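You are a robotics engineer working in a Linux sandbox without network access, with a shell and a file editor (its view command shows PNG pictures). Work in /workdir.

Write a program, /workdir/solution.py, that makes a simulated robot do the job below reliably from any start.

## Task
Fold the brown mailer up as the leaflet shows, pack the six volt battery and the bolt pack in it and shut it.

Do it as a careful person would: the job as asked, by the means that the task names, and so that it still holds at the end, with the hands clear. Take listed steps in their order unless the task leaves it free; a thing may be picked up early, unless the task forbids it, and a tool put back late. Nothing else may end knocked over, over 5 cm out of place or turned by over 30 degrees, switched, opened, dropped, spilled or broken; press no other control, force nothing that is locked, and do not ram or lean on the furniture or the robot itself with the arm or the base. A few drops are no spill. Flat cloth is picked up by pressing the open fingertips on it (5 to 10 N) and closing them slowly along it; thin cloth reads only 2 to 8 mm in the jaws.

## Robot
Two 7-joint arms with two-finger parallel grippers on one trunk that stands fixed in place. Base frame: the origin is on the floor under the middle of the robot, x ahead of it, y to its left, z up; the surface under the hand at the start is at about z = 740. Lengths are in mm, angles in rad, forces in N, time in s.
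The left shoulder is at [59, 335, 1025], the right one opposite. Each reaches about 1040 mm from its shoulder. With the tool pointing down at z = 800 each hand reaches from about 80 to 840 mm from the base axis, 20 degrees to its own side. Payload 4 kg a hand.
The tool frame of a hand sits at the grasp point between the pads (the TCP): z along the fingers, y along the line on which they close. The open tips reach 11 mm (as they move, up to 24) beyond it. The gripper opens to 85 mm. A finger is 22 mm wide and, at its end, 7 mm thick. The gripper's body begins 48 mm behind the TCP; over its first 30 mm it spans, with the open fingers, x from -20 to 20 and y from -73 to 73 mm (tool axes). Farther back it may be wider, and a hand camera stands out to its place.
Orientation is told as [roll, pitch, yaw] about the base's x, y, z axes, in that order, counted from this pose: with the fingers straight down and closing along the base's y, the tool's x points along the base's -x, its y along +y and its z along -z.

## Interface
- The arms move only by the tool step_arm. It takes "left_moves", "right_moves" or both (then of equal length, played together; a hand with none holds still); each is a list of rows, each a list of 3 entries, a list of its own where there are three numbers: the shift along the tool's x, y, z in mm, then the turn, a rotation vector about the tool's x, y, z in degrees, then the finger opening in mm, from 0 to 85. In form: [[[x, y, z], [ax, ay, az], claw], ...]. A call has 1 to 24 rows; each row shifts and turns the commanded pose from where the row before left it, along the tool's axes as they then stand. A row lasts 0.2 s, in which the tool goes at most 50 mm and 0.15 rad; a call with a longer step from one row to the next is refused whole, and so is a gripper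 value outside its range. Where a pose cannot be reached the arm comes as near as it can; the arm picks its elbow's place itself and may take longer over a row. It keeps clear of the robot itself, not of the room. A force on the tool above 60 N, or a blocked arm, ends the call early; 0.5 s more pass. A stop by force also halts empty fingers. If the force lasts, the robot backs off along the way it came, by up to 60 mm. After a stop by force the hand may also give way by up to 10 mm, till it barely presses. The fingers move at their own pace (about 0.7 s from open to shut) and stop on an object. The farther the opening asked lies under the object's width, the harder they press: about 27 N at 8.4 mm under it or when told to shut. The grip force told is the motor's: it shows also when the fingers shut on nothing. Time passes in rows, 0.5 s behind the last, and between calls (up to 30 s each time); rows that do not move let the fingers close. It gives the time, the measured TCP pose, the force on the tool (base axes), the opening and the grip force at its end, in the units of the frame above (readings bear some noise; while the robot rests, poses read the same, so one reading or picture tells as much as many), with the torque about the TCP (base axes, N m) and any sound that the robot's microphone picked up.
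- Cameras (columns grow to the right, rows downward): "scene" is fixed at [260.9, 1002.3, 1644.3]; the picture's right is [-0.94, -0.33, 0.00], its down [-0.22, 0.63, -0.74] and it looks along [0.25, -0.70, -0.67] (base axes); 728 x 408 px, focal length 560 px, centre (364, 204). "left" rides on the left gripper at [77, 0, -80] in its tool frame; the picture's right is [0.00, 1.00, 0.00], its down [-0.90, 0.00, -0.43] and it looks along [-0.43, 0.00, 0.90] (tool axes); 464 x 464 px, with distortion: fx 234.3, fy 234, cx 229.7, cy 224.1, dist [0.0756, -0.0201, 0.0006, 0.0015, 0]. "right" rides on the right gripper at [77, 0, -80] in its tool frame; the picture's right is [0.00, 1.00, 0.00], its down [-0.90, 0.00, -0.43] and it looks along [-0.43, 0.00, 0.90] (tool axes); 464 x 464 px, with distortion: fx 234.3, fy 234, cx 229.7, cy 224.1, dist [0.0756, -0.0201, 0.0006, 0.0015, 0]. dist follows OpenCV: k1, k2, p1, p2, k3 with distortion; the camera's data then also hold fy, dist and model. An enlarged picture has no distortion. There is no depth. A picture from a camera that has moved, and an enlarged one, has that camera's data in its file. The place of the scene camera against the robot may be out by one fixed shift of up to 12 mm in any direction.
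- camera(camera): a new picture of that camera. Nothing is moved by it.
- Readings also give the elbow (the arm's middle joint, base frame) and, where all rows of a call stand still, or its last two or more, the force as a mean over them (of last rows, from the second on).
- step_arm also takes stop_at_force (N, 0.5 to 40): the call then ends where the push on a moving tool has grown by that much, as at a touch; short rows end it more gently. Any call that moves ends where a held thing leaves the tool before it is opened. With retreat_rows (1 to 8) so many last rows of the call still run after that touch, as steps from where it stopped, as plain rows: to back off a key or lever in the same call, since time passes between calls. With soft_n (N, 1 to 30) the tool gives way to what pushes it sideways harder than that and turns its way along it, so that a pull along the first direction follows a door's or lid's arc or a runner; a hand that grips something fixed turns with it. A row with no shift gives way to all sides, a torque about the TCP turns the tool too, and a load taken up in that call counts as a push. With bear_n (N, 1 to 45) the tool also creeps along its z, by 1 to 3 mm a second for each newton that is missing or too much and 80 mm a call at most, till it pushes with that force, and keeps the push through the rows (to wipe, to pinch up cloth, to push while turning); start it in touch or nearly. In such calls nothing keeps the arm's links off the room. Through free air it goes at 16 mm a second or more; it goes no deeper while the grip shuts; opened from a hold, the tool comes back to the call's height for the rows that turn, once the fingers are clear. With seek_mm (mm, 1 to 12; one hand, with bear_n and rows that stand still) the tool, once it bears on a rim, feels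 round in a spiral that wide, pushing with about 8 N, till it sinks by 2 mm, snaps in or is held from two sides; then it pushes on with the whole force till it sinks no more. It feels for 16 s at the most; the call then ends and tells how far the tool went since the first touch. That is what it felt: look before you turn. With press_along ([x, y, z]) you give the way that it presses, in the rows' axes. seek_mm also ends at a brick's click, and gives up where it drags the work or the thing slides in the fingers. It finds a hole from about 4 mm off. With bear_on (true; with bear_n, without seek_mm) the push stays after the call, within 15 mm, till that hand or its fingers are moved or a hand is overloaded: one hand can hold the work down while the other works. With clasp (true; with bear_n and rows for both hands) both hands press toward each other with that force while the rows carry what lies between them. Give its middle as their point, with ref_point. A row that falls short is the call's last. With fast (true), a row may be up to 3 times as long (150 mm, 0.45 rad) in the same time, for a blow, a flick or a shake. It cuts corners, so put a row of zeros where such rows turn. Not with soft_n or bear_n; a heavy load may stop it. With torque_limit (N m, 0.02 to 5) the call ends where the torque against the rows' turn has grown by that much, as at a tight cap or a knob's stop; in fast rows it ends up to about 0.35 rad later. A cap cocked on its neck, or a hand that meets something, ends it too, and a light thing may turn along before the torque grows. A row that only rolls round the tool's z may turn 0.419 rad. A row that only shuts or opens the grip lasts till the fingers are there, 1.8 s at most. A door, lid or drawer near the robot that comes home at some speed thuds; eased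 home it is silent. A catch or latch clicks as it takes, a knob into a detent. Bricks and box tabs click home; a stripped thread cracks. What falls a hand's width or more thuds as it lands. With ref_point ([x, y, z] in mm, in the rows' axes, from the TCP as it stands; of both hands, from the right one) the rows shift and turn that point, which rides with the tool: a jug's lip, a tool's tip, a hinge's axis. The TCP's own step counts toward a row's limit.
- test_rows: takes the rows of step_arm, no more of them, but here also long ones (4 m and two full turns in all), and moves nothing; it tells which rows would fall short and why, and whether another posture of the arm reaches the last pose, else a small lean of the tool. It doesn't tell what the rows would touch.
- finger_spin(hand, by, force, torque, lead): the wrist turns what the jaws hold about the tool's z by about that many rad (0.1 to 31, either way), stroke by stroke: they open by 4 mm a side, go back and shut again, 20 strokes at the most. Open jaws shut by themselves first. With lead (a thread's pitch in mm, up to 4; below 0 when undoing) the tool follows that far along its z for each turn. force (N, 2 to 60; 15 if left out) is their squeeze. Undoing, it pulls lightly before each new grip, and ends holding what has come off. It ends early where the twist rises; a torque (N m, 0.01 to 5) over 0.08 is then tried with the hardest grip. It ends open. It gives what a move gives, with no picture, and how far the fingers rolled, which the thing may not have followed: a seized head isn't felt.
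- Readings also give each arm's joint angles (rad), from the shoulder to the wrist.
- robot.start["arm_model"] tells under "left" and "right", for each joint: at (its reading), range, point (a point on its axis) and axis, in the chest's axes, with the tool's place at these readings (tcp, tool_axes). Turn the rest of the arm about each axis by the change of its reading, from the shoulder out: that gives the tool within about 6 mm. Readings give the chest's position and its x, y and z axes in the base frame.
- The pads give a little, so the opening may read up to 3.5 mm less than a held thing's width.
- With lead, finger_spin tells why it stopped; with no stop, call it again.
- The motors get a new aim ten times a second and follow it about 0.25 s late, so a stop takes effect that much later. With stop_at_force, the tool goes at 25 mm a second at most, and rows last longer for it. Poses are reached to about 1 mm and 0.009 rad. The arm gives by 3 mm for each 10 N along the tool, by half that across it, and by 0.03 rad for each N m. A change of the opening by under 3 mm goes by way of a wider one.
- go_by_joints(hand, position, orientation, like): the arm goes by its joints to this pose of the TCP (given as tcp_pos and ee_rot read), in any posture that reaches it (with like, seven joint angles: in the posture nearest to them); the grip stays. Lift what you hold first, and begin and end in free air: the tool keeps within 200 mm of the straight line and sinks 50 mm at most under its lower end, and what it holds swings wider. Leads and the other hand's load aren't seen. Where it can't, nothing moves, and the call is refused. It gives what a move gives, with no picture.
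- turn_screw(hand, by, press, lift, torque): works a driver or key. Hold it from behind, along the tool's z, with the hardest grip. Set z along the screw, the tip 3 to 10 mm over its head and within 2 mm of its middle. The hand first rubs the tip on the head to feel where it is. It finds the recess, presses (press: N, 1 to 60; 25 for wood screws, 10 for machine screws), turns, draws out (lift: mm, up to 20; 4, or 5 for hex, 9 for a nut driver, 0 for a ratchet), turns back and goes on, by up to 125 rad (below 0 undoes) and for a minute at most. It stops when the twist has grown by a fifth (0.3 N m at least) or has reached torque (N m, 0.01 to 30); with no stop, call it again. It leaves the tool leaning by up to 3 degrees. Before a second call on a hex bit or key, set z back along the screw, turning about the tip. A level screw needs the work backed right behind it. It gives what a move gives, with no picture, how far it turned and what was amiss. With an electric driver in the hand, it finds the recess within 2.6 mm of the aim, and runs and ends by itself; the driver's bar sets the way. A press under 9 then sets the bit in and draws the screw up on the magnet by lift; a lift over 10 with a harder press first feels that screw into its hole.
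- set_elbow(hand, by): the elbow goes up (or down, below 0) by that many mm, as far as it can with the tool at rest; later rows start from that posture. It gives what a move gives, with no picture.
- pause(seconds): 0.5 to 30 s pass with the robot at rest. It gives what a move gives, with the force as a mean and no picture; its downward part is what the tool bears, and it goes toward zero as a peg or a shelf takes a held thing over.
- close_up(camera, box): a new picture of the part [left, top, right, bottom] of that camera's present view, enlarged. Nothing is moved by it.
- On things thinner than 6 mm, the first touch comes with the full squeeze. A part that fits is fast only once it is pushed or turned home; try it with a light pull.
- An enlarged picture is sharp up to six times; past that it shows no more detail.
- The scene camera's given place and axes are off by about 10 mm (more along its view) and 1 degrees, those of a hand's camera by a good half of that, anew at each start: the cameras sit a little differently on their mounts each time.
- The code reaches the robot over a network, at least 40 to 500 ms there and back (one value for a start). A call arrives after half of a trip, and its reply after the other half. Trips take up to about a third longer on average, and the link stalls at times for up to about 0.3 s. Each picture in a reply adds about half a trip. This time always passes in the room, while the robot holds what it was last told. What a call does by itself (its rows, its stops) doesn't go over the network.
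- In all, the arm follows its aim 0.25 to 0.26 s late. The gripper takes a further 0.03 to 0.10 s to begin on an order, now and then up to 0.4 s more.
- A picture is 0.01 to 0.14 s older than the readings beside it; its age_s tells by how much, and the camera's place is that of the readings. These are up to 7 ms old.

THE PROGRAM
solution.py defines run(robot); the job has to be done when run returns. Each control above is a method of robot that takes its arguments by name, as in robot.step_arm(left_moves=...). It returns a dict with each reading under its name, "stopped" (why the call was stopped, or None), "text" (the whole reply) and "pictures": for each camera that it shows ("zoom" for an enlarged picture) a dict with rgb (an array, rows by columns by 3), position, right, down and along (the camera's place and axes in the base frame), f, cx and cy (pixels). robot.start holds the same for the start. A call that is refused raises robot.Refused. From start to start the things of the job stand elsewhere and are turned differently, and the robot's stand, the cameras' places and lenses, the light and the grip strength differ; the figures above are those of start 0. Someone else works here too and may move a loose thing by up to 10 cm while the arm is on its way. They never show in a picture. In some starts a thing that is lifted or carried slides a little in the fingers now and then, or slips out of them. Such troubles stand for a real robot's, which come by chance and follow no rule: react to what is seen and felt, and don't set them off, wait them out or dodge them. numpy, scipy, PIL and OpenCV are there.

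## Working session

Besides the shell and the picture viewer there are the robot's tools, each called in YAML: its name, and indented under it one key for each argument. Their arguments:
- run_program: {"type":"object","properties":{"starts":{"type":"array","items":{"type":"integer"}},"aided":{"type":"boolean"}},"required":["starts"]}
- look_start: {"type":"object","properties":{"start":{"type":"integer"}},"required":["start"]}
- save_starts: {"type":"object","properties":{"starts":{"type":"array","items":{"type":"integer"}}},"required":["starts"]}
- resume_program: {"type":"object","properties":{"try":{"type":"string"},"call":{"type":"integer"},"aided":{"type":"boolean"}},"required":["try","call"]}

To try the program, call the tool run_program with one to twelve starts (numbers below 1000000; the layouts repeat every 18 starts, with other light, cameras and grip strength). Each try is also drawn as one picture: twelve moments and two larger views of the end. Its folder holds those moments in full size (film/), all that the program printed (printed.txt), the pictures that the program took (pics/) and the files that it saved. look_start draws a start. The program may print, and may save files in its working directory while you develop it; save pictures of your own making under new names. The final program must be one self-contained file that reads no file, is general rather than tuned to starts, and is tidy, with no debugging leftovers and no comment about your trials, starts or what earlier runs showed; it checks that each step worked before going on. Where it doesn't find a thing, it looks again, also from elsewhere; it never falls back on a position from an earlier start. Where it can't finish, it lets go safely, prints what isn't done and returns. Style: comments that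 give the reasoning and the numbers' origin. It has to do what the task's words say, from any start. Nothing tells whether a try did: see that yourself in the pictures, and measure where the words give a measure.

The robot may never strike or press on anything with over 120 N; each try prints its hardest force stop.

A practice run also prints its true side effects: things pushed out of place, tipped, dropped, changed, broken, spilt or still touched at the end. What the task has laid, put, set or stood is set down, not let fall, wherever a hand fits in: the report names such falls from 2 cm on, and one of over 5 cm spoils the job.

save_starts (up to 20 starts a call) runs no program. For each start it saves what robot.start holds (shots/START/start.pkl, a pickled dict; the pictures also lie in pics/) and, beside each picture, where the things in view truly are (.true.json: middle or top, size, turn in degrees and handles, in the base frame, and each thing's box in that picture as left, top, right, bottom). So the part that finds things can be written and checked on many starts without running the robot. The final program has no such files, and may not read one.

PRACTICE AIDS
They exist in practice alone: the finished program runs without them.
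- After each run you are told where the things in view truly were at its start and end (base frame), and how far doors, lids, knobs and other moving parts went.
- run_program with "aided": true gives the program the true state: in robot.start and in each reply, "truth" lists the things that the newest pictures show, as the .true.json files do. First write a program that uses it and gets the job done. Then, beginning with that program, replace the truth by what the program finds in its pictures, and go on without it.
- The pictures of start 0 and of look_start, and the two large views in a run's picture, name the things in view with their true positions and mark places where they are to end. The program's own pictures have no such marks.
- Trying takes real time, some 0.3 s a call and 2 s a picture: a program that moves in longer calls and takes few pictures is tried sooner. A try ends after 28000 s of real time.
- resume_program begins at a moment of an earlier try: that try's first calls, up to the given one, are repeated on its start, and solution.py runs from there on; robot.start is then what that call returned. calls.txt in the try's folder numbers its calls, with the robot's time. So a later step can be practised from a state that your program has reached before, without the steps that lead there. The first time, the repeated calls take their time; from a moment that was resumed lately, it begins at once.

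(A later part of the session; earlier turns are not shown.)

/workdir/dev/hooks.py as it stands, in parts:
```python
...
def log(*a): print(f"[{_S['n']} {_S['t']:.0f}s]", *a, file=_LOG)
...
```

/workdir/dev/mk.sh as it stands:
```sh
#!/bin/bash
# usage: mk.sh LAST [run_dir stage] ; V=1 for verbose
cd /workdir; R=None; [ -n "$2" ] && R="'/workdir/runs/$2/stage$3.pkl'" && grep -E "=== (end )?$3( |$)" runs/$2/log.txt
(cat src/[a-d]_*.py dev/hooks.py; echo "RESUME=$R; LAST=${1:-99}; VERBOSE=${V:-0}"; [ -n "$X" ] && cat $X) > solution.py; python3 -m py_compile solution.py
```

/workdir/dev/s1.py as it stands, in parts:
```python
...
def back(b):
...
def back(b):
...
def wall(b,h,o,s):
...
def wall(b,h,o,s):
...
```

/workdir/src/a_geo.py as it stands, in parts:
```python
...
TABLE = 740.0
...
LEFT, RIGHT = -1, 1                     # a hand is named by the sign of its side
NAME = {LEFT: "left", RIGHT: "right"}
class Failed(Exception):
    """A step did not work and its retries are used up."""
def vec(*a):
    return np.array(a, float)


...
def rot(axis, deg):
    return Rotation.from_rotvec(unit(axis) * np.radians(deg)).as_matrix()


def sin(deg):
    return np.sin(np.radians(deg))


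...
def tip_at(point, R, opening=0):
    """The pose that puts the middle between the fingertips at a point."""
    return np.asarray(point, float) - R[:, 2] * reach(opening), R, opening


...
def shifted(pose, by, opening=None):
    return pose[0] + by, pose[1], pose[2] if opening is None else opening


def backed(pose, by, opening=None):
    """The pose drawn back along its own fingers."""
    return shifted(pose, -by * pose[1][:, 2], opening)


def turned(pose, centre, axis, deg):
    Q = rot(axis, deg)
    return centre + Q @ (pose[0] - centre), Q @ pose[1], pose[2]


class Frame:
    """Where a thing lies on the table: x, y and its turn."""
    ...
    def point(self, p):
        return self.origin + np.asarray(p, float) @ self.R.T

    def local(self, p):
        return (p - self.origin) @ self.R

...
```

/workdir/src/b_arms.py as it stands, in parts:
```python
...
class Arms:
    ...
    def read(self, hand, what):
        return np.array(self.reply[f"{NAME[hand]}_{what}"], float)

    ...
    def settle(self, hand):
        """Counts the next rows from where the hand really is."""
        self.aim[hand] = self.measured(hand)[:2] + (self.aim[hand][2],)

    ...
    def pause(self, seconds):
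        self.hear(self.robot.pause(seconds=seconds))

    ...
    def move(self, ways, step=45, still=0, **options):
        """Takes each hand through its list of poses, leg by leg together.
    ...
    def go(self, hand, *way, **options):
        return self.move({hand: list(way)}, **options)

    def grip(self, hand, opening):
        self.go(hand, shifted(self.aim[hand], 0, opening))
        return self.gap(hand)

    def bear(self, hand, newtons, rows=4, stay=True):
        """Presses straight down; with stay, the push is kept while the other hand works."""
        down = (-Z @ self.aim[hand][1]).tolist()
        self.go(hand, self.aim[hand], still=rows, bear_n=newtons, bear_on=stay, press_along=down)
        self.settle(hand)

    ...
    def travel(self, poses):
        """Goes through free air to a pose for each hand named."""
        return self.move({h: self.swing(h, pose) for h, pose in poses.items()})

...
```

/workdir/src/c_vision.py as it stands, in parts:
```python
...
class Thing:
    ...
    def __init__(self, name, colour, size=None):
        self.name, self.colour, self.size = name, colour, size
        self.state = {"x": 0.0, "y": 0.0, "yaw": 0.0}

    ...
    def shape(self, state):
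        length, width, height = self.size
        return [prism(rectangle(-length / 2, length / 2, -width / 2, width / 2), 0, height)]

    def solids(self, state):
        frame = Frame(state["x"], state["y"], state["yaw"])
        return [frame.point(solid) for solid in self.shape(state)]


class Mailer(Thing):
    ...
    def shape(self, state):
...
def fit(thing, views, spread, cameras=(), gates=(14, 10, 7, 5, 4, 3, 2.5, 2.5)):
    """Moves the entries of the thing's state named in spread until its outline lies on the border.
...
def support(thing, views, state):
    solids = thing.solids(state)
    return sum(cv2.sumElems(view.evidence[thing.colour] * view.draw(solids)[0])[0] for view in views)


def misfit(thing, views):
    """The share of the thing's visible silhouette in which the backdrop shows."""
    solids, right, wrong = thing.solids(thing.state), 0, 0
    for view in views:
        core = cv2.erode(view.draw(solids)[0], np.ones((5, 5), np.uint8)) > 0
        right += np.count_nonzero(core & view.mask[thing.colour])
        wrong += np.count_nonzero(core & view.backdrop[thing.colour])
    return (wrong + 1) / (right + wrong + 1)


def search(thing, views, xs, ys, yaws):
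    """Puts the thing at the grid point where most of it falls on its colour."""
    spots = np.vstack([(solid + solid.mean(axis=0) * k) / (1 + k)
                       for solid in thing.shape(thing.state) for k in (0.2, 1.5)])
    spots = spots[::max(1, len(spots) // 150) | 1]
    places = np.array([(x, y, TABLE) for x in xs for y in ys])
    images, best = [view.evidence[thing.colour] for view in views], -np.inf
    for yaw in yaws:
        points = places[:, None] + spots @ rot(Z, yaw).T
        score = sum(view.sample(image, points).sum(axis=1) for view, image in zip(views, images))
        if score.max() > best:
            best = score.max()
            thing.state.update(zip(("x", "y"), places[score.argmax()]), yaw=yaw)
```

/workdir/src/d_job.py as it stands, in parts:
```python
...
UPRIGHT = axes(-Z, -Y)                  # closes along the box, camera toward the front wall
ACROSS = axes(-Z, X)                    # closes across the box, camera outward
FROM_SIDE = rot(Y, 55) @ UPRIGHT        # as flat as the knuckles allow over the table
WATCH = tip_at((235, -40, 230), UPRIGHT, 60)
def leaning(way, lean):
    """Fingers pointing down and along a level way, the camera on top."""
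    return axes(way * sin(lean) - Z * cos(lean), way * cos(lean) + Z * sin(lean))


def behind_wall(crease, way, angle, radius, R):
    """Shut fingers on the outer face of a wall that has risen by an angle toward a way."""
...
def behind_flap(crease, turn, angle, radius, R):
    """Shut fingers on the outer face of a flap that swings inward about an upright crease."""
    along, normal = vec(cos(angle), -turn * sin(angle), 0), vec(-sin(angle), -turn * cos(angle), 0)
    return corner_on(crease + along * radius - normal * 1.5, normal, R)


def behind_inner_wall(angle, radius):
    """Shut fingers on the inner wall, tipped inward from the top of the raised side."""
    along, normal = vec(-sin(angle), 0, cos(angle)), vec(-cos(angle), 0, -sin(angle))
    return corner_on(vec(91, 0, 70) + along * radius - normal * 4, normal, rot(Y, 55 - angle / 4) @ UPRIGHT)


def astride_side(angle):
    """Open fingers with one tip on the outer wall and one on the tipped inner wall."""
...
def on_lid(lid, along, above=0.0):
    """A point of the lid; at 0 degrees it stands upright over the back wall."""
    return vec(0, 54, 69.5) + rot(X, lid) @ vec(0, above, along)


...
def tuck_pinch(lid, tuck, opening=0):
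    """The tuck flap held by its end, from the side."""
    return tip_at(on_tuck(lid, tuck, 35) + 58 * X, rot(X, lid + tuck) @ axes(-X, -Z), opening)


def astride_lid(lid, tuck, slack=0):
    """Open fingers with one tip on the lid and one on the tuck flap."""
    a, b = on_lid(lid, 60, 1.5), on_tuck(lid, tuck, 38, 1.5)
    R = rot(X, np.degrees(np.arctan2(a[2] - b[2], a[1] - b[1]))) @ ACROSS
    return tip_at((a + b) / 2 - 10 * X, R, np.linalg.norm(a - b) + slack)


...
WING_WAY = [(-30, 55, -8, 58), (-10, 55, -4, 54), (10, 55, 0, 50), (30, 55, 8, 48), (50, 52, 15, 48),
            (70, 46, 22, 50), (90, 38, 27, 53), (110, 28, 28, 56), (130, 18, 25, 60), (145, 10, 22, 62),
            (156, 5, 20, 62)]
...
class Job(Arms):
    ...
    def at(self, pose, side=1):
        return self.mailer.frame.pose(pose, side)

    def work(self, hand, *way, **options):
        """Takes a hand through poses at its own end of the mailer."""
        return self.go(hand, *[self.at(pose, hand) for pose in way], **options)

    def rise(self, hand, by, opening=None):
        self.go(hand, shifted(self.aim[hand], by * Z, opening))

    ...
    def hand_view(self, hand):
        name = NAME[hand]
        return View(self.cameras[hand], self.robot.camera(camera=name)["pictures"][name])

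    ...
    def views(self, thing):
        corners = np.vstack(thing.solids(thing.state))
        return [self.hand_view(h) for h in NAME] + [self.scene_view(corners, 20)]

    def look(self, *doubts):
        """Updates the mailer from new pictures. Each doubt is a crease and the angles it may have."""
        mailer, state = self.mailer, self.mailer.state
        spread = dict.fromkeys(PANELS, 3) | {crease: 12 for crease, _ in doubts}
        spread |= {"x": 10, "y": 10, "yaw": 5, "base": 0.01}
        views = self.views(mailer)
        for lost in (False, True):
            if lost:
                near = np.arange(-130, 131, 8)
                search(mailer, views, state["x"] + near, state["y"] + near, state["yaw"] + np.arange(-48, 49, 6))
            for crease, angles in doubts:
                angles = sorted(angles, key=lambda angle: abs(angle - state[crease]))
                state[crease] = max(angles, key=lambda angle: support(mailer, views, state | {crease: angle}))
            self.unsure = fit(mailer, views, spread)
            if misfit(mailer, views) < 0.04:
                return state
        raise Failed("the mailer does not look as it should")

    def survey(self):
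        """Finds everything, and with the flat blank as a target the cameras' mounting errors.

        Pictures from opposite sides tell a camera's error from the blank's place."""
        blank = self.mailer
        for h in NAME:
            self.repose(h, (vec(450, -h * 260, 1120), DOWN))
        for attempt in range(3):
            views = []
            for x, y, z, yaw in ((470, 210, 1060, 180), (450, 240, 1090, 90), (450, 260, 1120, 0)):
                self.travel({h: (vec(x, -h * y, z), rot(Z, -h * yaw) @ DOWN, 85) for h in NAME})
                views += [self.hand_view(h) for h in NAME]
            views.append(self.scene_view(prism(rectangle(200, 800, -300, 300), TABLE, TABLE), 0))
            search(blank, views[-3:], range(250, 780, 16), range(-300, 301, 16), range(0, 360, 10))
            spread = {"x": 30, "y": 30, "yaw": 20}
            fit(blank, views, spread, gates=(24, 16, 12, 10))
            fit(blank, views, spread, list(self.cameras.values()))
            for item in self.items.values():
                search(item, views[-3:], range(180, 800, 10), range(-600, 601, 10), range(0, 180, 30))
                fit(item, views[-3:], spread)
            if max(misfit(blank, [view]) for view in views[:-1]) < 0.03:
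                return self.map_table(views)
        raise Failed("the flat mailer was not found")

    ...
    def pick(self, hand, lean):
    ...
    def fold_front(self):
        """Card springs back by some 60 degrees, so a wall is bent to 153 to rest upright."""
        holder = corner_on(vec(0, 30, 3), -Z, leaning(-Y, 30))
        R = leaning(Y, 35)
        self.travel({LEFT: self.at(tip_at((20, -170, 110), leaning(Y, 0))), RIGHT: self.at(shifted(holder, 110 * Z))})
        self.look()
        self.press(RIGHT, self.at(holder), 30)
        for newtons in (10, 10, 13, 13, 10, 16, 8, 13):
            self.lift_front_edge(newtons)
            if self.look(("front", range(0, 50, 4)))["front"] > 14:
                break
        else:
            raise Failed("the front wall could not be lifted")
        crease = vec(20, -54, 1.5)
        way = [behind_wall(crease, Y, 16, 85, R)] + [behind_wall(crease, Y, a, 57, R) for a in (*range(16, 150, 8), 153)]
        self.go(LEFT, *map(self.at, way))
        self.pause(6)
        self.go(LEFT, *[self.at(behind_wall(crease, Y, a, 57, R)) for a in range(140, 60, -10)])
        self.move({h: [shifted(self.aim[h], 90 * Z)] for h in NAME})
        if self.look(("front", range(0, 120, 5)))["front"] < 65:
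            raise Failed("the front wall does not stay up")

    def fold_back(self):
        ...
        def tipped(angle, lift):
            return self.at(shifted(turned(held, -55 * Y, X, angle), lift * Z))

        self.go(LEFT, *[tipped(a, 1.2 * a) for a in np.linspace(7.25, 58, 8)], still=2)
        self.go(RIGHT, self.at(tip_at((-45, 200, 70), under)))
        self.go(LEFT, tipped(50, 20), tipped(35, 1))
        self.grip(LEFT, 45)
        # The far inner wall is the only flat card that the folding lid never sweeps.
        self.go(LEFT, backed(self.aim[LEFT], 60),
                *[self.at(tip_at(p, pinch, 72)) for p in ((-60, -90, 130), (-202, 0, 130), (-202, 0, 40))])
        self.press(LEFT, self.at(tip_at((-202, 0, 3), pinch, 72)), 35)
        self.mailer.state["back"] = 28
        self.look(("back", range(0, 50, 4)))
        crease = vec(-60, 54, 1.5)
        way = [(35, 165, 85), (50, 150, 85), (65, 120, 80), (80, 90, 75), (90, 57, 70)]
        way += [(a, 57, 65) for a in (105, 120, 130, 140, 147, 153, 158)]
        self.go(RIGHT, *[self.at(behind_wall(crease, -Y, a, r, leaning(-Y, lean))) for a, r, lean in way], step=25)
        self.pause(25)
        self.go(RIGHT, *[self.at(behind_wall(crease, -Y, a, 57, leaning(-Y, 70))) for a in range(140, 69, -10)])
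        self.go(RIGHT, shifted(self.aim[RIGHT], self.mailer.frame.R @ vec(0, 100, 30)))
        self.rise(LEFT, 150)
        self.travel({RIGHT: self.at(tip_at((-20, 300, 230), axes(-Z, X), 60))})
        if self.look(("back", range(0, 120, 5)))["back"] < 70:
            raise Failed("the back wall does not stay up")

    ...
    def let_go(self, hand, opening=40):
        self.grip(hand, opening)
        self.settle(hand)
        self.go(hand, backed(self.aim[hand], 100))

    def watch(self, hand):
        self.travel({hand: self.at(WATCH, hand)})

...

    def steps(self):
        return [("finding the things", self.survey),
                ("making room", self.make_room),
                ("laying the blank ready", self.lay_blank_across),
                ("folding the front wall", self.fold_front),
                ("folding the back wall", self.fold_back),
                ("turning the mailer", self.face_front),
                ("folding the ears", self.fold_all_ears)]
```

run_program:
  starts: [4,5,17]
  aided: true

```text
start 4: the program ran to its end; ended at 213 s after 112 calls; force stops 0; side effects: post box lid is still touched; post box left inner is still touched; picture: runs/036_start4/film.png
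truly, at the start (base frame, mm): brown mailer middle [511.0, -87.0, 741.0], turned 104.0 degrees; six volt battery middle [596.0, 203.0, 752.0], turned 3.0 degrees; brown mailer inside top [508.0, -88.0, 743.0], turned 104.0 degrees; bolt pack middle [591.0, -408.0, 749.0], turned 173.0 degrees; brown mailer left inner wall middle [560.0, -282.0, 741.0], turned to 0.0 degrees (shut 90.0, open 0.0); brown mailer left wall top middle [551.0, -247.0, 741.0], turned to 0.0 degrees (shut 90.0, open 0.0); brown mailer left outer wall middle [542.0, -210.0, 741.0], turned to -0.0 degrees (shut 90.0, open 0.0); brown mailer right inner wall middle [463.0, 109.0, 741.0], turned to 0.0 degrees (shut 90.0, open 0.0); brown mailer right wall top middle [472.0, 74.0, 741.0], turned to 0.0 degrees (shut 90.0, open 0.0); brown mailer left back ear middle [455.0, -218.0, 741.0], turned to 0.0 degrees (shut 90.0, open 0.0); brown mailer right outer wall middle [481.0, 37.0, 741.0], turned to -0.0 degrees (shut 90.0, open 0.0); brown mailer right back ear middle [400.0, 3.0, 741.0], turned to 0.0 degrees (shut 90.0, open 0.0); brown mailer left front ear middle [623.0, -176.0, 741.0], turned to -0.0 degrees (shut 90.0, open 0.0); brown mailer right front ear middle [568.0, 45.0, 741.0], turned to -0.0 degrees (shut 90.0, open 0.0); brown mailer left lid wing middle [368.0, -232.0, 741.0], turned to 0.0 degrees (shut 90.0, open 0.0); brown mailer right lid wing middle [317.0, -24.0, 741.0], turned to 0.0 degrees (shut 90.0, open 0.0)
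truly, at the end (base frame, mm): brown mailer middle [451.0, 54.0, 776.0], turned 175.0 degrees; six volt battery middle [600.0, 425.0, 752.0], turned 20.0 degrees; brown mailer inside top [451.0, 50.0, 777.0], turned 175.0 degrees; bolt pack middle [591.0, -408.0, 749.0], turned 173.0 degrees; brown mailer left inner wall middle [649.0, 39.0, 741.0], turned to 7.4 degrees (shut 90.0, open 0.0); brown mailer left wall top middle [612.0, 41.0, 742.0], turned to 6.3 degrees (shut 90.0, open 0.0); brown mailer tuck flap middle [445.0, -190.0, 844.0], turned to 0.2 degrees (shut 90.0, open 0.0); brown mailer left outer wall middle [576.0, 44.0, 750.0], turned to -3.0 degrees (shut 90.0, open 0.0); brown mailer lid middle [445.0, -114.0, 812.0], turned to 8.8 degrees (shut 90.0, open 0.0); brown mailer left lid wing middle [550.0, -122.0, 793.0], turned to 0.2 degrees (shut 90.0, open 0.0); brown mailer left front ear middle [573.0, 113.0, 784.0], turned to -9.4 degrees (shut 90.0, open 0.0); brown mailer left back ear middle [558.0, -40.0, 762.0], turned to 0.1 degrees (shut 90.0, open 0.0); brown mailer back wall middle [446.0, -33.0, 784.0], turned to 14.3 degrees (shut 90.0, open 0.0); brown mailer right lid wing middle [340.0, -105.0, 832.0], turned to 0.1 degrees (shut 90.0, open 0.0); leaflet middle [813.0, -38.0, 873.0], turned -88.0 degrees; brown mailer front wall middle [462.0, 118.0, 807.0], turned to 71.5 degrees (shut 90.0, open 0.0)
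truly, parts that move: brown mailer left inner wall turns from 90 (shut) to 0 (open) degrees: 0 at the start, 0 to 7.4 on the way, 7.4 at the end; brown mailer left wall top turns from 90 (shut) to 0 (open) degrees: 0 at the start, 0 to 6.4 on the way, 6.3 at the end; brown mailer left outer wall turns from 90 (shut) to 0 (open) degrees: -0 at the start, -3 to 1.4 on the way, -3 at the end; brown mailer right inner wall turns from 90 (shut) to 0 (open) degrees: 0 at the start, 0 to 0 on the way, 0 at the end; brown mailer right wall top turns from 90 (shut) to 0 (open) degrees: 0 at the start, 0 to 0 on the way, 0 at the end; brown mailer left back ear turns from 90 (shut) to 0 (open) degrees: 0 at the start, -0.1 to 0.1 on the way, 0.1 at the end; brown mailer right outer wall turns from 90 (shut) to 0 (open) degrees: -0 at the start, -0 to 0.1 on the way, 0 at the end; brown mailer right back ear turns from 90 (shut) to 0 (open) degrees: 0 at the start, 0 to 0.1 on the way, 0.1 at the end
FAILED folding the back wall Failed('the mailer does not look as it should')

start 5: the program ran to its end; ended at 157 s after 113 calls; force stops 0; side effects: post box lid is still touched; post box left inner is still touched; picture: runs/036_start5/film.png
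truly, at the start (base frame, mm): brown mailer middle [347.0, 9.0, 741.0], turned -78.0 degrees; six volt battery middle [414.0, 269.0, 752.0], turned -146.0 degrees; brown mailer inside top [351.0, 10.0, 743.0], turned -78.0 degrees; bolt pack middle [533.0, -317.0, 749.0], turned 25.0 degrees; brown mailer left lid wing middle [496.0, 149.0, 741.0], turned to 0.0 degrees (shut 90.0, open 0.0); brown mailer left back ear middle [408.0, 138.0, 741.0], turned to 0.0 degrees (shut 90.0, open 0.0); brown mailer lid middle [518.0, 44.0, 741.0], turned to -0.0 degrees (shut 90.0, open 0.0); brown mailer tuck flap middle [599.0, 61.0, 741.0], turned to -0.0 degrees (shut 90.0, open 0.0); brown mailer left wall top middle [313.0, 170.0, 741.0], turned to 0.0 degrees (shut 90.0, open 0.0); brown mailer back wall middle [433.0, 27.0, 741.0], turned to -0.0 degrees (shut 90.0, open 0.0); brown mailer left outer wall middle [321.0, 134.0, 741.0], turned to -0.0 degrees (shut 90.0, open 0.0); brown mailer left inner wall middle [306.0, 206.0, 741.0], turned to 0.0 degrees (shut 90.0, open 0.0); brown mailer right inner wall middle [388.0, -189.0, 741.0], turned to 0.0 degrees (shut 90.0, open 0.0); brown mailer right wall top middle [381.0, -153.0, 741.0], turned to 0.0 degrees (shut 90.0, open 0.0); brown mailer right back ear middle [455.0, -85.0, 741.0], turned to 0.0 degrees (shut 90.0, open 0.0); leaflet middle [764.0, 44.0, 873.0], turned -97.0 degrees
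truly, at the end (base frame, mm): brown mailer middle [394.0, 52.0, 779.0], turned -179.0 degrees; six volt battery middle [409.0, 423.0, 752.0], turned -160.0 degrees; brown mailer inside top [395.0, 48.0, 780.0], turned -179.0 degrees; brown mailer left inner wall middle [591.0, 56.0, 741.0], turned to 7.9 degrees (shut 90.0, open 0.0); brown mailer left wall top middle [555.0, 55.0, 742.0], turned to 6.9 degrees (shut 90.0, open 0.0); brown mailer tuck flap middle [414.0, -192.0, 849.0], turned to 0.1 degrees (shut 90.0, open 0.0); brown mailer left outer wall middle [519.0, 54.0, 751.0], turned to -2.8 degrees (shut 90.0, open 0.0); brown mailer lid middle [406.0, -116.0, 816.0], turned to 9.0 degrees (shut 90.0, open 0.0); brown mailer left lid wing middle [510.0, -114.0, 794.0], turned to 0.1 degrees (shut 90.0, open 0.0); brown mailer left front ear middle [510.0, 121.0, 785.0], turned to -8.4 degrees (shut 90.0, open 0.0); brown mailer left back ear middle [509.0, -32.0, 763.0], turned to 0.0 degrees (shut 90.0, open 0.0); brown mailer back wall middle [398.0, -35.0, 787.0], turned to 14.6 degrees (shut 90.0, open 0.0); brown mailer right lid wing middle [301.0, -118.0, 839.0], turned to 0.0 degrees (shut 90.0, open 0.0); leaflet middle [764.0, 44.0, 873.0], turned -97.0 degrees; brown mailer front wall middle [400.0, 116.0, 810.0], turned to 72.4 degrees (shut 90.0, open 0.0); brown mailer right back ear middle [286.0, -36.0, 811.0], turned to 0.1 degrees (shut 90.0, open 0.0)
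truly, parts that move: brown mailer left lid wing turns from 90 (shut) to 0 (open) degrees: 0 at the start, 0 to 0.1 on the way, 0.1 at the end; brown mailer left back ear turns from 90 (shut) to 0 (open) degrees: 0 at the start, 0 to 0 on the way, 0 at the end; brown mailer lid turns from 90 (shut) to 0 (open) degrees: -0 at the start, -0 to 9 on the way, 9 at the end; brown mailer tuck flap turns from 90 (shut) to 0 (open) degrees: -0 at the start, -0 to 0.1 on the way, 0.1 at the end; brown mailer left wall top turns from 90 (shut) to 0 (open) degrees: 0 at the start, 0 to 7 on the way, 6.9 at the end; brown mailer back wall turns from 90 (shut) to 0 (open) degrees: -0 at the start, -0.3 to 14.6 on the way, 14.6 at the end; brown mailer left outer wall turns from 90 (shut) to 0 (open) degrees: -0 at the start, -2.8 to -0 on the way, -2.8 at the end; brown mailer left inner wall turns from 90 (shut) to 0 (open) degrees: 0 at the start, 0 to 7.9 on the way, 7.9 at the end
FAILED folding the back wall Failed('the mailer does not look as it should')

start 17: the program ran to its end; ended at 344 s after 149 calls; force stops 0; side effects: post box front is still touched; picture: runs/036_start17/film.png
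truly, at the start (base frame, mm): brown mailer middle [527.0, -59.0, 741.0], turned -117.0 degrees; six volt battery middle [675.0, 338.0, 752.0], turned -2.0 degrees; brown mailer inside top [531.0, -61.0, 743.0], turned -117.0 degrees; bolt pack middle [579.0, -372.0, 749.0], turned 127.0 degrees; brown mailer right inner wall middle [434.0, -238.0, 741.0], turned to 0.0 degrees (shut 90.0, open 0.0); brown mailer right back ear middle [552.0, -200.0, 741.0], turned to 0.0 degrees (shut 90.0, open 0.0); brown mailer right lid wing middle [633.0, -235.0, 741.0], turned to 0.0 degrees (shut 90.0, open 0.0); brown mailer right wall top middle [451.0, -206.0, 741.0], turned to 0.0 degrees (shut 90.0, open 0.0); brown mailer right outer wall middle [468.0, -173.0, 741.0], turned to -0.0 degrees (shut 90.0, open 0.0); brown mailer back wall middle [605.0, -100.0, 741.0], turned to -0.0 degrees (shut 90.0, open 0.0); brown mailer right front ear middle [398.0, -121.0, 741.0], turned to -0.0 degrees (shut 90.0, open 0.0); brown mailer lid middle [682.0, -140.0, 741.0], turned to -0.0 degrees (shut 90.0, open 0.0); brown mailer tuck flap middle [755.0, -178.0, 741.0], turned to -0.0 degrees (shut 90.0, open 0.0); brown mailer front wall middle [449.0, -19.0, 741.0], turned to 0.0 degrees (shut 90.0, open 0.0); brown mailer left lid wing middle [731.0, -44.0, 741.0], turned to 0.0 degrees (shut 90.0, open 0.0); brown mailer left back ear middle [656.0, 2.0, 741.0], turned to 0.0 degrees (shut 90.0, open 0.0)
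truly, at the end (base frame, mm): brown mailer middle [463.0, 1.0, 742.0], turned -90.0 degrees; six volt battery middle [615.0, 424.0, 752.0], turned -160.0 degrees; brown mailer inside top [467.0, 1.0, 743.0], turned -90.0 degrees; bolt pack middle [581.0, -425.0, 749.0], turned 160.0 degrees; brown mailer right front ear middle [432.0, -86.0, 774.0], turned to 96.7 degrees (shut 90.0, open 0.0); brown mailer front wall middle [409.0, 1.0, 775.0], turned to 89.9 degrees (shut 90.0, open 0.0); brown mailer right back ear middle [504.0, -88.0, 780.0], turned to 93.3 degrees (shut 90.0, open 0.0); brown mailer right outer wall middle [463.0, -127.0, 742.0], turned to 0.1 degrees (shut 90.0, open 0.0); brown mailer right wall top middle [463.0, -164.0, 742.0], turned to 0.1 degrees (shut 90.0, open 0.0); brown mailer back wall middle [527.0, 1.0, 774.0], turned to 72.7 degrees (shut 90.0, open 0.0); brown mailer left front ear middle [433.0, 90.0, 774.0], turned to 90.5 degrees (shut 90.0, open 0.0); brown mailer right lid wing middle [552.0, -107.0, 856.0], turned to 0.3 degrees (shut 90.0, open 0.0); brown mailer lid middle [552.0, 1.0, 857.0], turned to 0.3 degrees (shut 90.0, open 0.0); brown mailer left back ear middle [504.0, 89.0, 780.0], turned to 94.9 degrees (shut 90.0, open 0.0); brown mailer left outer wall middle [463.0, 128.0, 742.0], turned to 0.1 degrees (shut 90.0, open 0.0); brown mailer left lid wing middle [552.0, 108.0, 856.0], turned to 1.1 degrees (shut 90.0, open 0.0)
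truly, parts that move: brown mailer right inner wall turns from 90 (shut) to 0 (open) degrees: 0 at the start, 0 to 0.1 on the way, 0.1 at the end; brown mailer right back ear turns from 90 (shut) to 0 (open) degrees: 0 at the start, -9.3 to 157.2 on the way, 93.3 at the end; brown mailer right lid wing turns from 90 (shut) to 0 (open) degrees: 0 at the start, 0 to 0.3 on the way, 0.3 at the end; brown mailer right wall top turns from 90 (shut) to 0 (open) degrees: 0 at the start, 0 to 0.1 on the way, 0.1 at the end; brown mailer right outer wall turns from 90 (shut) to 0 (open) degrees: -0 at the start, -0.1 to 0.1 on the way, 0.1 at the end; brown mailer back wall turns from 90 (shut) to 0 (open) degrees: -0 at the start, -0.3 to 140.7 on the way, 72.7 at the end; brown mailer right front ear turns from 90 (shut) to 0 (open) degrees: -0 at the start, -24.2 to 162.3 on the way, 96.7 at the end; brown mailer lid turns from 90 (shut) to 0 (open) degrees: -0 at the start, -0 to 9.2 on the way, 0.3 at the end
done
```

```bash
cd /workdir; cut -c1-220 runs/036*/log.txt
```

```text
[0 0s] === 0 finding the things
[12 32s] survey [526.9 -59.5 242.6] err[-0.3 -0.4 -0. ] tilt0
[12 32s] edges 335.0 805.0 [ 1.9 -2.3 -4.9 -0.3  0.  -0.7] [-2.   3.2 -9.2 -0.  -0.1  0.3] [-6.8  7.1  3.2  0.1  0.3 -0. ]
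[12 32s] === 1 making room
[15 43s] find battery [673.7 338.3  -1.9] [-1.3  0.3  0.1]
[24 58s] find battery [615.8 424.5  19.5] [ 0.8  0.5 -0.5]
[27 63s] find bolt pack [ 579.  -371.2  126.5] [-0.   0.8 -0.5]
[33 73s] STOP go make_room in row 1 (right hand): the force on the tool changed by as muc
[36 76s] find bolt pack [ 580.6 -424.2  159.4] [-0.4  0.8 -0.6]
[36 76s] === 2 laying the blank ready
[42 80s] look lay_blank_across mf0.001 u0.2 c0.3 [526.8 -59.6 242.6] err[-0.4 -0.4 -0. ] tilt0
[53 100s] look lay_blank_across mf0.000 u0.2 c0.3 [485.1  36.6 184.2] err[ 0.2  0.4 -0.2] tilt0 F=3/0
[53 100s] === 3 folding the front wall
[57 106s] look fold_front mf0.002 u0.2 c0.3 [485.2  36.3 184.2] err[ 0.3  0.2 -0.1] tilt0
[61 115s] STOP go lift_front_edge in row 2 (left hand): the force on the tool changed by as much
[66 121s] look fold_front mf0.006 u0.3 c0.4 [485.7  36.7 184.2] err[-0.   0.  -0.3] tilt0 F=5/5
[68 125s] STOP go lift_front_edge in row 3 (left hand): the force on the tool changed by as much
[73 131s] look fold_front mf0.005 u0.3 c0.5 [485.8  36.8 184.3] err[-0.2 -0.1 -0.1] tilt0 F=24/23
[80 149s] look fold_front mf0.001 u0.3 c0.4 [486.2  36.3 184.3] err[ 0.3 -0.2 -0.1] tilt0 F=85/85 lfe=-10/-10 rfe=-9/-10
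[80 149s] === 4 folding the back wall
[93 174s] look fold_back mf0.018 u0.3 c1.7 [485.6  21.2 188.5] err[ -1.3 -23.8   6.2] tilt11 F=86/73 B=31/15 lid=-1/9 tuck=5/0 lfe=-10/-8 lw=-13/0 lo=2/-3 lt=-2/7 li=-3/8 rfe=-9 rw=3/0
[98 213s] STOP go rise in row 3 (left hand): the held thing left the tool; the comman
[103 219s] look fold_back mf0.001 u0.5 c0.4 [484.9  52.5 180. ] err[-0.1 -0.5  0. ] tilt0 F=75/73 B=83/82 lfe=-8/-8 lw=-12/0 rfe=-9
[103 219s] === 5 turning the mailer
[107 222s] look hold_front mf0.000 u0.4 c0.4 [484.2  52.7 180.1] err[-0.8 -0.3  0.1] tilt0 F=73/73 B=82/82 lfe=-8/-8 rfe=-9/-8
[114 234s] look face_front mf0.001 u0.3 c0.4 [465.8   0.1 -90. ] err[-0.2 -0.8 -0. ] tilt0 F=89/90 B=78/77 lfe=-7/-8 rfe=-7/-8
[114 234s] === 6 folding the ears
[126 274s] look fold_ears mf0.001 u0.2 c0.4 [465.3  -0.4 -90. ] err[ 0.1 -1.   0.1] tilt0 F=90/90 B=73/71 lfe=-8/-8 rfe=90/97 rbe=60/93
[135 298s] look hold_front mf0.002 u0.3 c0.3 [464.4   0.6 -90.3] err[-0.5 -0.4 -0.2] tilt0 F=90/84 B=72/71 lfe=-8/-8 rfe=90/97 rbe=60/93
[149 342s] look fold_ears mf0.001 u0.4 c0.4 [462.4   1.  -90.2] err[-0.6  0.3 -0.2] tilt0 F=91/90 B=73/73 lfe=90/90 lbe=121/95 rfe=90/97 rbe=61/93
[149 342s] === end 7
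[0 0s] === 0 finding the things
[32 70s] survey [510.7 -85.8 103.8] err[-0.7  0.6 -0.1] tilt0
[32 70s] edges 230.0 720.0 [  0.2  -8.  -10.9  -0.3   0.5   0.3] [ 2.5  1.7  0.8  0.3 -0.5 -0.1] [-7.8 11.5 -7.9 -0.5  0.7  1.3]
[32 70s] === 1 making room
[35 78s] find battery [593.3 203.    3.2] [-2.7 -0.   0.2]
[44 93s] find battery [598.5 424.3  20. ] [-1.5 -0.7  0. ]
[44 93s] === 2 laying the blank ready
[50 98s] look lay_blank_across mf0.000 u0.3 c0.4 [510.5 -85.4 103.8] err[-0.9  1.1 -0.1] tilt0
[61 120s] look lay_blank_across mf0.001 u0.2 c0.9 [445.5 -26.  154.8] err[-0.5  0.8 -0.2] tilt0
[72 138s] look lay_blank_across mf0.001 u0.2 c0.3 [446.9  44.9 177.3] err[-0.3  1.1 -0.1] tilt0
[72 138s] === 3 folding the front wall
[76 144s] look fold_front mf0.003 u0.2 c0.4 [447.1  43.7 177.4] err[-0.1 -0.  -0. ] tilt0
[80 153s] STOP go lift_front_edge in row 2 (left hand): the force on the tool changed by as much
[85 159s] look fold_front mf0.005 u0.2 c0.4 [447.5  42.5 177.5] err[ 0.  -1.5 -0. ] tilt0 F=3/6
[87 163s] STOP go lift_front_edge in row 2 (left hand): the force on the tool changed by as much
[92 169s] look fold_front mf0.005 u0.2 c0.3 [447.5  41.5 177.5] err[-0.1 -2.6 -0.1] tilt0 F=20/23 lid=3/-0 lo=-3/0 li=3 ro=-4/0 rt=3/0
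[99 187s] look fold_front mf0.005 u0.2 c0.4 [447.5  44.4 177.4] err[-0.3  0.6 -0.1] tilt0 F=86/86 lfe=-13/-13 rfe=-13/-13
[99 187s] === 4 folding the back wall
[112 211s] look fold_back mf0.060 u0.8 c1.2 [441.7  37.6 180.1] err[ -9.3 -16.5   4.7] tilt11 F=88/72 B=30/14 lid=-6/9 lfe=-5/-9 lbe=-5/0 lw=-11/0 lt=2/6 li=3/7 rfe=-13 ro=19 rt=5
[112 211s] FAILED folding the back wall Failed('the mailer does not look as it should') 
[0 0s] === 0 finding the things
[12 15s] survey [346.1  10.6 281.8] err[-1.   1.9  0.1] tilt0
[12 15s] edges 180.0 665.0 [-1.1 -0.3 -7.3 -0.4  0.3 -0.3] [ 0.1 -3.5  2.   0.2  0.1  0. ] [-8.7  5.7  8.3 -0.3 -0.4  0.4]
[12 15s] === 1 making room
[15 21s] find battery [413.5 269.6  33.4] [-0.5  0.6 -0.6]
[17 25s] STOP go pick in row 1 (left hand): the force on the tool changed by as much
[21 28s] find battery [371.2 314.   26.9] [ 0.2 -0.  -0.1]
[24 30s] find battery [370.8 314.5  26.7] [-0.2  0.5 -0.3]
[33 40s] find battery [409.3 424.4  19.7] [ 0.3  1.4 -0.3]
[36 46s] find bolt pack [ 531.8 -314.8   25.1] [-1.2  2.2  0.1]
[42 57s] STOP go make_room in row 1 (right hand): the force on the tool changed by as muc
[45 59s] find bolt pack [ 529.9 -423.1  160.2] [-1.1  0.9  0.2]
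[45 59s] === 2 laying the blank ready
[51 64s] look lay_blank_across mf0.001 u0.3 c0.3 [346.8  10.  281.8] err[-0.3  1.2  0. ] tilt0
[62 81s] look lay_blank_across mf0.000 u0.3 c0.3 [372.8  48.3 196.1] err[-0.4  1.2 -0.1] tilt0
[73 96s] look lay_blank_across mf0.000 u0.3 c0.4 [393.   39.8 183.2] err[-0.1  1.2 -0.1] tilt0 lfe=-4/0
[73 96s] === 3 folding the front wall
[77 100s] look fold_front mf0.002 u0.2 c0.3 [393.   39.7 183.3] err[-0.1  1.1 -0.1] tilt0 lbe=-3/0
[81 107s] STOP go lift_front_edge in row 3 (left hand): the force on the tool changed by as much
[86 112s] look fold_front mf0.005 u0.3 c0.4 [392.4  39.4 183.1] err[-0.7  0.6 -0.3] tilt0 F=6/5 lbe=-3/0
[88 115s] STOP go lift_front_edge in row 3 (left hand): the force on the tool changed by as much
[93 120s] look fold_front mf0.004 u0.3 c0.4 [392.2  39.5 183.2] err[-1.   0.8 -0.3] tilt0 F=23/22 lbe=-3/0
[100 136s] look fold_front mf0.001 u0.2 c0.4 [393.1  40.  183.3] err[-0.3  1.4 -0.1] tilt0 F=86/85 lfe=-11/-10 rfe=-11/-10
[100 136s] === 4 folding the back wall
[113 156s] look fold_back mf0.087 u0.6 c1.3 [407.3  87.8 169.4] err[ 13.6  36.  -11.6] tilt12 F=76/72 B=26/15 lid=-10/9 lfe=7/-8 lbe=3/0 lw=-13/0 lt=1/7 li=1/8 rfe=-8 ro=-9
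[113 156s] FAILED folding the back wall Failed('the mailer does not look as it should') 
```

```bash
cd /workdir; python3 - <<'E'
s=open('src/c_vision.py').read()
s=s.replace('''        self.state = {"x": 0.0, "y": 0.0, "yaw": 0.0}''','''        self.state = dict.fromkeys(("x", "y", "yaw", "z", "pitch"), 0.0)''')
s=s.replace('''        frame = Frame(state["x"], state["y"], state["yaw"])
        return [frame.point(solid) for solid in self.shape(state)]''','''        R = rot(Z, state["yaw"]) @ rot(Y, state["pitch"])
        return [vec(state["x"], state["y"], TABLE + state["z"]) + solid @ R.T for solid in self.shape(state)]''')
s=s.replace('''def misfit(thing, views):
    """The share of the thing's visible silhouette in which the backdrop shows."""''','''def misfit(thing, views, least=200):
    """The share of the thing's silhouette in which the backdrop shows; 1 if under least pixels of it are seen."""''')
s=s.replace("    return (wrong + 1) / (right + wrong + 1)","    return wrong / max(right + wrong, 200) if right >= least else 1.0")
s=s.replace("places = np.array([(x, y, TABLE) for","places = np.array([(x, y, TABLE + thing.state[\"z\"]) for")
open('src/c_vision.py','w').write(s)
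s=open('src/d_job.py').read()
s=s.replace("misfit(blank, [view]) for view in views[:-1]) < 0.03","misfit(blank, [view], 0) for view in views[:-1]) < 0.04 and misfit(blank, views) < 0.02")
s=s.replace('''                angles = sorted(angles, key=lambda angle: abs(angle - state[crease]))
                state[crease] = max(angles, key=lambda angle: support(mailer, views, state | {crease: angle}))
''','''                # A flap that is hidden keeps its expected angle: each degree off costs 8 pixels.
                state[crease] = max([state[crease], *angles], key=lambda angle: (
                    support(mailer, views, state | {crease: angle}) - 8 * abs(angle - state[crease])))
''')
a=s.index('        self.mailer.state["back"] = 28'); b=s.index('        self.pause(25)')
s=s[:a]+'''        crease = vec(-60, 54, 1.5)
        way = [(35, 165, 85), (50, 150, 85), (65, 120, 80), (80, 90, 75), (90, 57, 70), (105, 57, 65), (120, 57, 65), (135, 57, 65)]
        self.go(RIGHT, *[self.at(behind_wall(crease, -Y, a, r, leaning(-Y, lean))) for a, r, lean in way], step=25)
        # From here on the push itself keeps the base flat, so it can be seen how far it has slid.
        self.mailer.state.update(back=125, front=75)
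        self.look(("back", range(80, 150, 5)))
        self.go(RIGHT, *[self.at(behind_wall(crease, -Y, a, 57, leaning(-Y, 65))) for a in (140, 147, 153, 158)])
        self.mailer.state.update(back=150)
        self.look(("back", range(120, 160, 5)))
'''+s[b:]
s=s.replace('''        if self.look(("back", range(0, 120, 5)))["back"] < 70:''','''        self.mailer.state.update(back=85)
        if self.look(("back", range(0, 120, 5)))["back"] < 70:''')
s=s.replace('''        if self.look(("front", range(0, 120, 5)))["front"] < 65:''','''        self.mailer.state.update(front=85)
        if self.look(("front", range(0, 120, 5)))["front"] < 65:''')
a=s.index('    def steps(self)')
s=s[:a]+'''    def right_back_wall(self, hand):
        """Pushes the lid upright by its wing; folding the ears has tipped it back."""
        behind = 90 + 140 / np.tan(np.radians(min(self.mailer.state["back"], 85)))
        self.work(hand, *[tip_at(p, FROM_SIDE) for p in ((185, 0, 150), (185, behind, 140), (120, behind, 140))])
        self.work(hand, tip_at((120, 58, 140), FROM_SIDE), step=15)
        self.work(hand, *[tip_at(p, FROM_SIDE) for p in ((120, 80, 140), (200, 80, 140))])

    def raise_side(self, hand):
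        """The other hand tips the box until a finger fits under the flat side, which is then stood up."""
        frame, held, crease = self.mailer.frame, self.aim[-hand], vec(93.3, 0, 1.5)
        self.work(hand, *[tip_at(p, FROM_SIDE) for p in ((200, 0, 150), (265, 0, 60), (255, 0, 14))])
        self.go(-hand, turned(held, frame.point(-94 * hand * X), frame.R @ Y, -11 * hand))
        self.work(hand, tip_at((212, 0, 14), FROM_SIDE))
        self.move({hand: [self.at(behind_wall(crease, -X, 22, 120, FROM_SIDE), hand)], -hand: [held]})
        self.bear(-hand, 12)
        self.mailer.state["outer", hand] = 20
        self.look((("outer", hand), range(0, 40, 4)))
        self.work(hand, *[behind_wall(crease, -X, a, 120, FROM_SIDE) for a in (35, 50, 65, 80)],
                  *[behind_inner_wall(a, 50) for a in range(0, 111, 15)], step=20)
        self.work(hand, behind_inner_wall(75, 55), behind_inner_wall(45, 55), tip_at((170, 0, 120), FROM_SIDE))

    def lock_side(self, hand):
        """Rolls the inner wall over the ears between open fingers and pushes its tabs into their slots."""
        self.work(hand, shifted(astride_side(60), 85 * X), still=2)
        self.work(hand, astride_side(60), step=20)
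        self.bear(-hand, 28)
        self.work(hand, *[astride_side(a) for a in range(75, 151, 15)], step=20)
        clicks = self.clicks
        for opening, z in ((26, 18), (22, 21), (18, 25), (14, 29), (10, 33), (5, 35), (0, 38)):
            self.work(hand, tip_at((95 - max(opening, 10) / 2, 0, z), UPRIGHT, opening))
        for attempt in range(3):
            self.work(hand, tip_at((90, 0, 20), UPRIGHT), step=6)
            self.grip(hand, 40)
            self.work(hand, tip_at((90, 0, 100), UPRIGHT, 40))
            self.work(hand, tip_at((89, 0, 90), UPRIGHT), tip_at((89, 0, 76), UPRIGHT))
            self.bear(hand, 20, rows=6, stay=False)
            self.rise(hand, 30)
            if self.clicks > clicks:
                self.mailer.state.update({(name, hand): 90 for name in ("outer", "top", "inner")})
                return
            self.work(hand, tip_at((85, 0, 100), UPRIGHT, 50), tip_at((85, 0, 35), UPRIGHT, 50))
            self.work(hand, tip_at((90, 0, 40), UPRIGHT))
            self.grip(hand, 0)
        raise Failed(f"the {NAME[hand]} side did not click home")

    def hold_side(self, hand, lean):
        R = rot(X, lean) @ UPRIGHT
        pinch = tip_at((90, -10, 38), R, 10)
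        self.travel({hand: self.at(backed(pinch, 90, 40), hand)})
        self.work(hand, backed(pinch, 0, 40))
        self.grip(hand, 0)

    def fold_left_side(self):
        self.right_back_wall(LEFT)
        self.raise_side(LEFT)
        self.lock_side(LEFT)

    def fold_right_side(self):
        self.let_go(RIGHT, 50)
        self.watch(RIGHT)
        self.look()
        self.hold_side(LEFT, 0)
        self.look()
        self.raise_side(RIGHT)
        self.lock_side(RIGHT)
        self.let_go(LEFT)
        self.travel({h: self.at(WATCH, h) for h in NAME})
        self.look()

    # ---- packing ----

    def slip(self, hand):
        """How far the held item sits toward the lid from the fingers' middle, and how it has tipped."""
        item, tip, frame = self.items[hand], self.tip(hand), self.mailer.frame
        item.state.update(x=tip[0], y=tip[1], z=tip[2] - TABLE - 6, yaw=frame.yaw + 90, pitch=0)
        fit(item, [self.hand_view(hand)], {"x": 10, "y": 1, "z": 3, "pitch": 8}, gates=(30, 20, 14, 10, 7, 5, 4, 3))
        off, pitch = frame.local(item.frame.origin)[1] - frame.local(tip)[1], item.state["pitch"]
        item.state.update(z=0, pitch=0)
        return off, pitch

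    def pack(self, hand):
        """Lays an item across the box, against the back wall so that the tuck flap has room.

        The hand leans away from the lid and from the near side wall."""
        item = self.items[hand]
        x, lean = {LEFT: (25, 5), RIGHT: (42, 14)}[hand]
        level = rot(X, 8) @ UPRIGHT
        R, width = rot(Y, -lean) @ level, item.size[1]

        def carried(point, R):
            return tip_at(point, R, width)[:2] + (0,)

        self.pick(hand, 8)
        self.rise(hand, 12)
        self.travel({hand: self.at(carried((215, 0, 18), level), hand)})
        self.work(hand, carried((200, -10, 100), level))
        self.look()
        off, pitch = self.slip(hand)
        log('slip', off, pitch)
        y, z = 1 - off, 9 + sin(lean) * width / 2
        self.work(hand, carried((x, y - 10, 100), R), carried((x, y, 88), R))
        self.work(hand, carried((x, y, z + 12), R), carried((x, y + 5, z + 6), R), carried((x, y + 5, z - 4), R), stop_at_force=3)
        log('at', self.mailer.frame.local(self.tip(hand)))
        self.grip(hand, width + 8)
        self.settle(hand)
        self.go(hand, backed(self.aim[hand], 130))
        view = self.hand_view(hand)
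        place = self.mailer.frame.point((x * hand, 4, 0))
        item.state.update(x=place[0], y=place[1], z=3)
        fit(item, [view], {"x": 10, "y": 10, "yaw": 10})
        log('packed', self.mailer.frame.local(item.frame.origin), misfit(item, [view]))
        self.watch(hand)
        self.look()

    # ---- the lid ----

    def fold_wing(self, hand):
        way = [behind_flap(vec(82, y, 115), 1, angle, 38, rot(X, front) @ rot(Y, out) @ UPRIGHT)
               for angle, out, front, y in WING_WAY]
        self.hold_side(-hand, 30)
        self.bear(-hand, 20)
        self.look()
        self.work(hand, (vec(215, 0, 170), way[0][1], 0), backed(way[0], 70), way[0])
        self.work(hand, *way, step=20)
        self.pause(4)
        self.work(hand, (vec(25, 20, way[-1][0][2] + 5), way[-1][1], 0), (vec(20, -50, 220), UPRIGHT, 0))
        self.mailer.state["wing", hand] = 92
        self.watch(hand)
        self.look((("wing", hand), range(0, 130, 8)))

    def fold_wings(self):
        self.fold_wing(LEFT)
        self.let_go(RIGHT)
        self.watch(RIGHT)
        self.look()
        self.fold_wing(RIGHT)

    def lower_lid(self):
        """Bends the tuck flap by its end and lowers the lid with it."""
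        self.travel({RIGHT: self.at(shifted(tuck_pinch(0, 0, 45), 110 * X))})
        self.work(RIGHT, tuck_pinch(0, 0, 45))
        self.grip(RIGHT, 0)
        self.work(RIGHT, *[tuck_pinch(0, a) for a in np.linspace(0, 96, 13)])
        self.let_go(LEFT)
        self.watch(LEFT)
        self.mailer.state.update(tuck=92)
        self.look(("tuck", range(60, 110, 5)))
        self.work(RIGHT, *[tuck_pinch(a, 96) for a in np.linspace(0, 50, 8)])
        self.mailer.state.update(lid=50)
        self.look(("lid", range(30, 70, 5)))

    def shut(self):
        self.travel({LEFT: self.at(shifted(astride_lid(50, 100, 14), 110 * Z))})
        self.go(LEFT, self.at(astride_lid(50, 100, 14)), self.at(astride_lid(50, 100, 3)))
        self.grip(RIGHT, 14)
        self.go(RIGHT, backed(self.aim[RIGHT], 60), shifted(backed(self.aim[RIGHT], 130, 0), 40 * Z))
        self.look(("tuck", range(60, 120, 5)), ("lid", range(30, 70, 5)))
        self.travel({RIGHT: self.at(tip_at((170, 95, 110), FROM_SIDE))})
        self.work(RIGHT, *[tip_at(p, FROM_SIDE) for p in ((130, 95, 35), (0, 95, 35), (0, 67, 35))])
        self.look(("tuck", range(60, 120, 5)), ("lid", range(30, 70, 5)))
        for lid, tuck in ((50, 103), (50, 110), (50, 116), (55, 116), (60, 116), (65, 114), (70, 110)):
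            self.go(LEFT, self.at(astride_lid(lid, tuck)))
        self.mailer.state.update(lid=68, tuck=112)
        self.look(("tuck", range(60, 120, 5)), ("lid", range(50, 80, 5)))
        self.go(LEFT, *[self.at(tip_at(on_lid(a, 62, 1.5) + vec(-10, -39, 0), ACROSS, 78)) for a in (70, 77, 84, 90)], step=15)
        self.bear(LEFT, 14, rows=6)
        self.work(RIGHT, *[tip_at(p, FROM_SIDE) for p in ((0, 95, 35), (130, 95, 35), (200, 95, 140))])
        self.pause(8)
        self.rise(LEFT, 100)
        self.travel({h: self.at(WATCH, h) for h in NAME})
        self.mailer.state.update(lid=90, tuck=90)
        self.look(("lid", range(40, 95, 5)), ("tuck", range(40, 120, 5)))

'''+s[a:].replace('''self.fold_all_ears)]''','''self.fold_all_ears),
                ("folding the left side", self.fold_left_side),
                ("folding the right side", self.fold_right_side),
                ("packing the battery", lambda: self.pack(LEFT)),
                ("packing the bolt pack", lambda: self.pack(RIGHT)),
                ("folding the lid's wings", self.fold_wings),
                ("lowering the lid", self.lower_lid),
                ("shutting the lid", self.shut)]''')
open('src/d_job.py','w').write(s)
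E
V=1 dev/mk.sh 99
```

```text
(no output)
```

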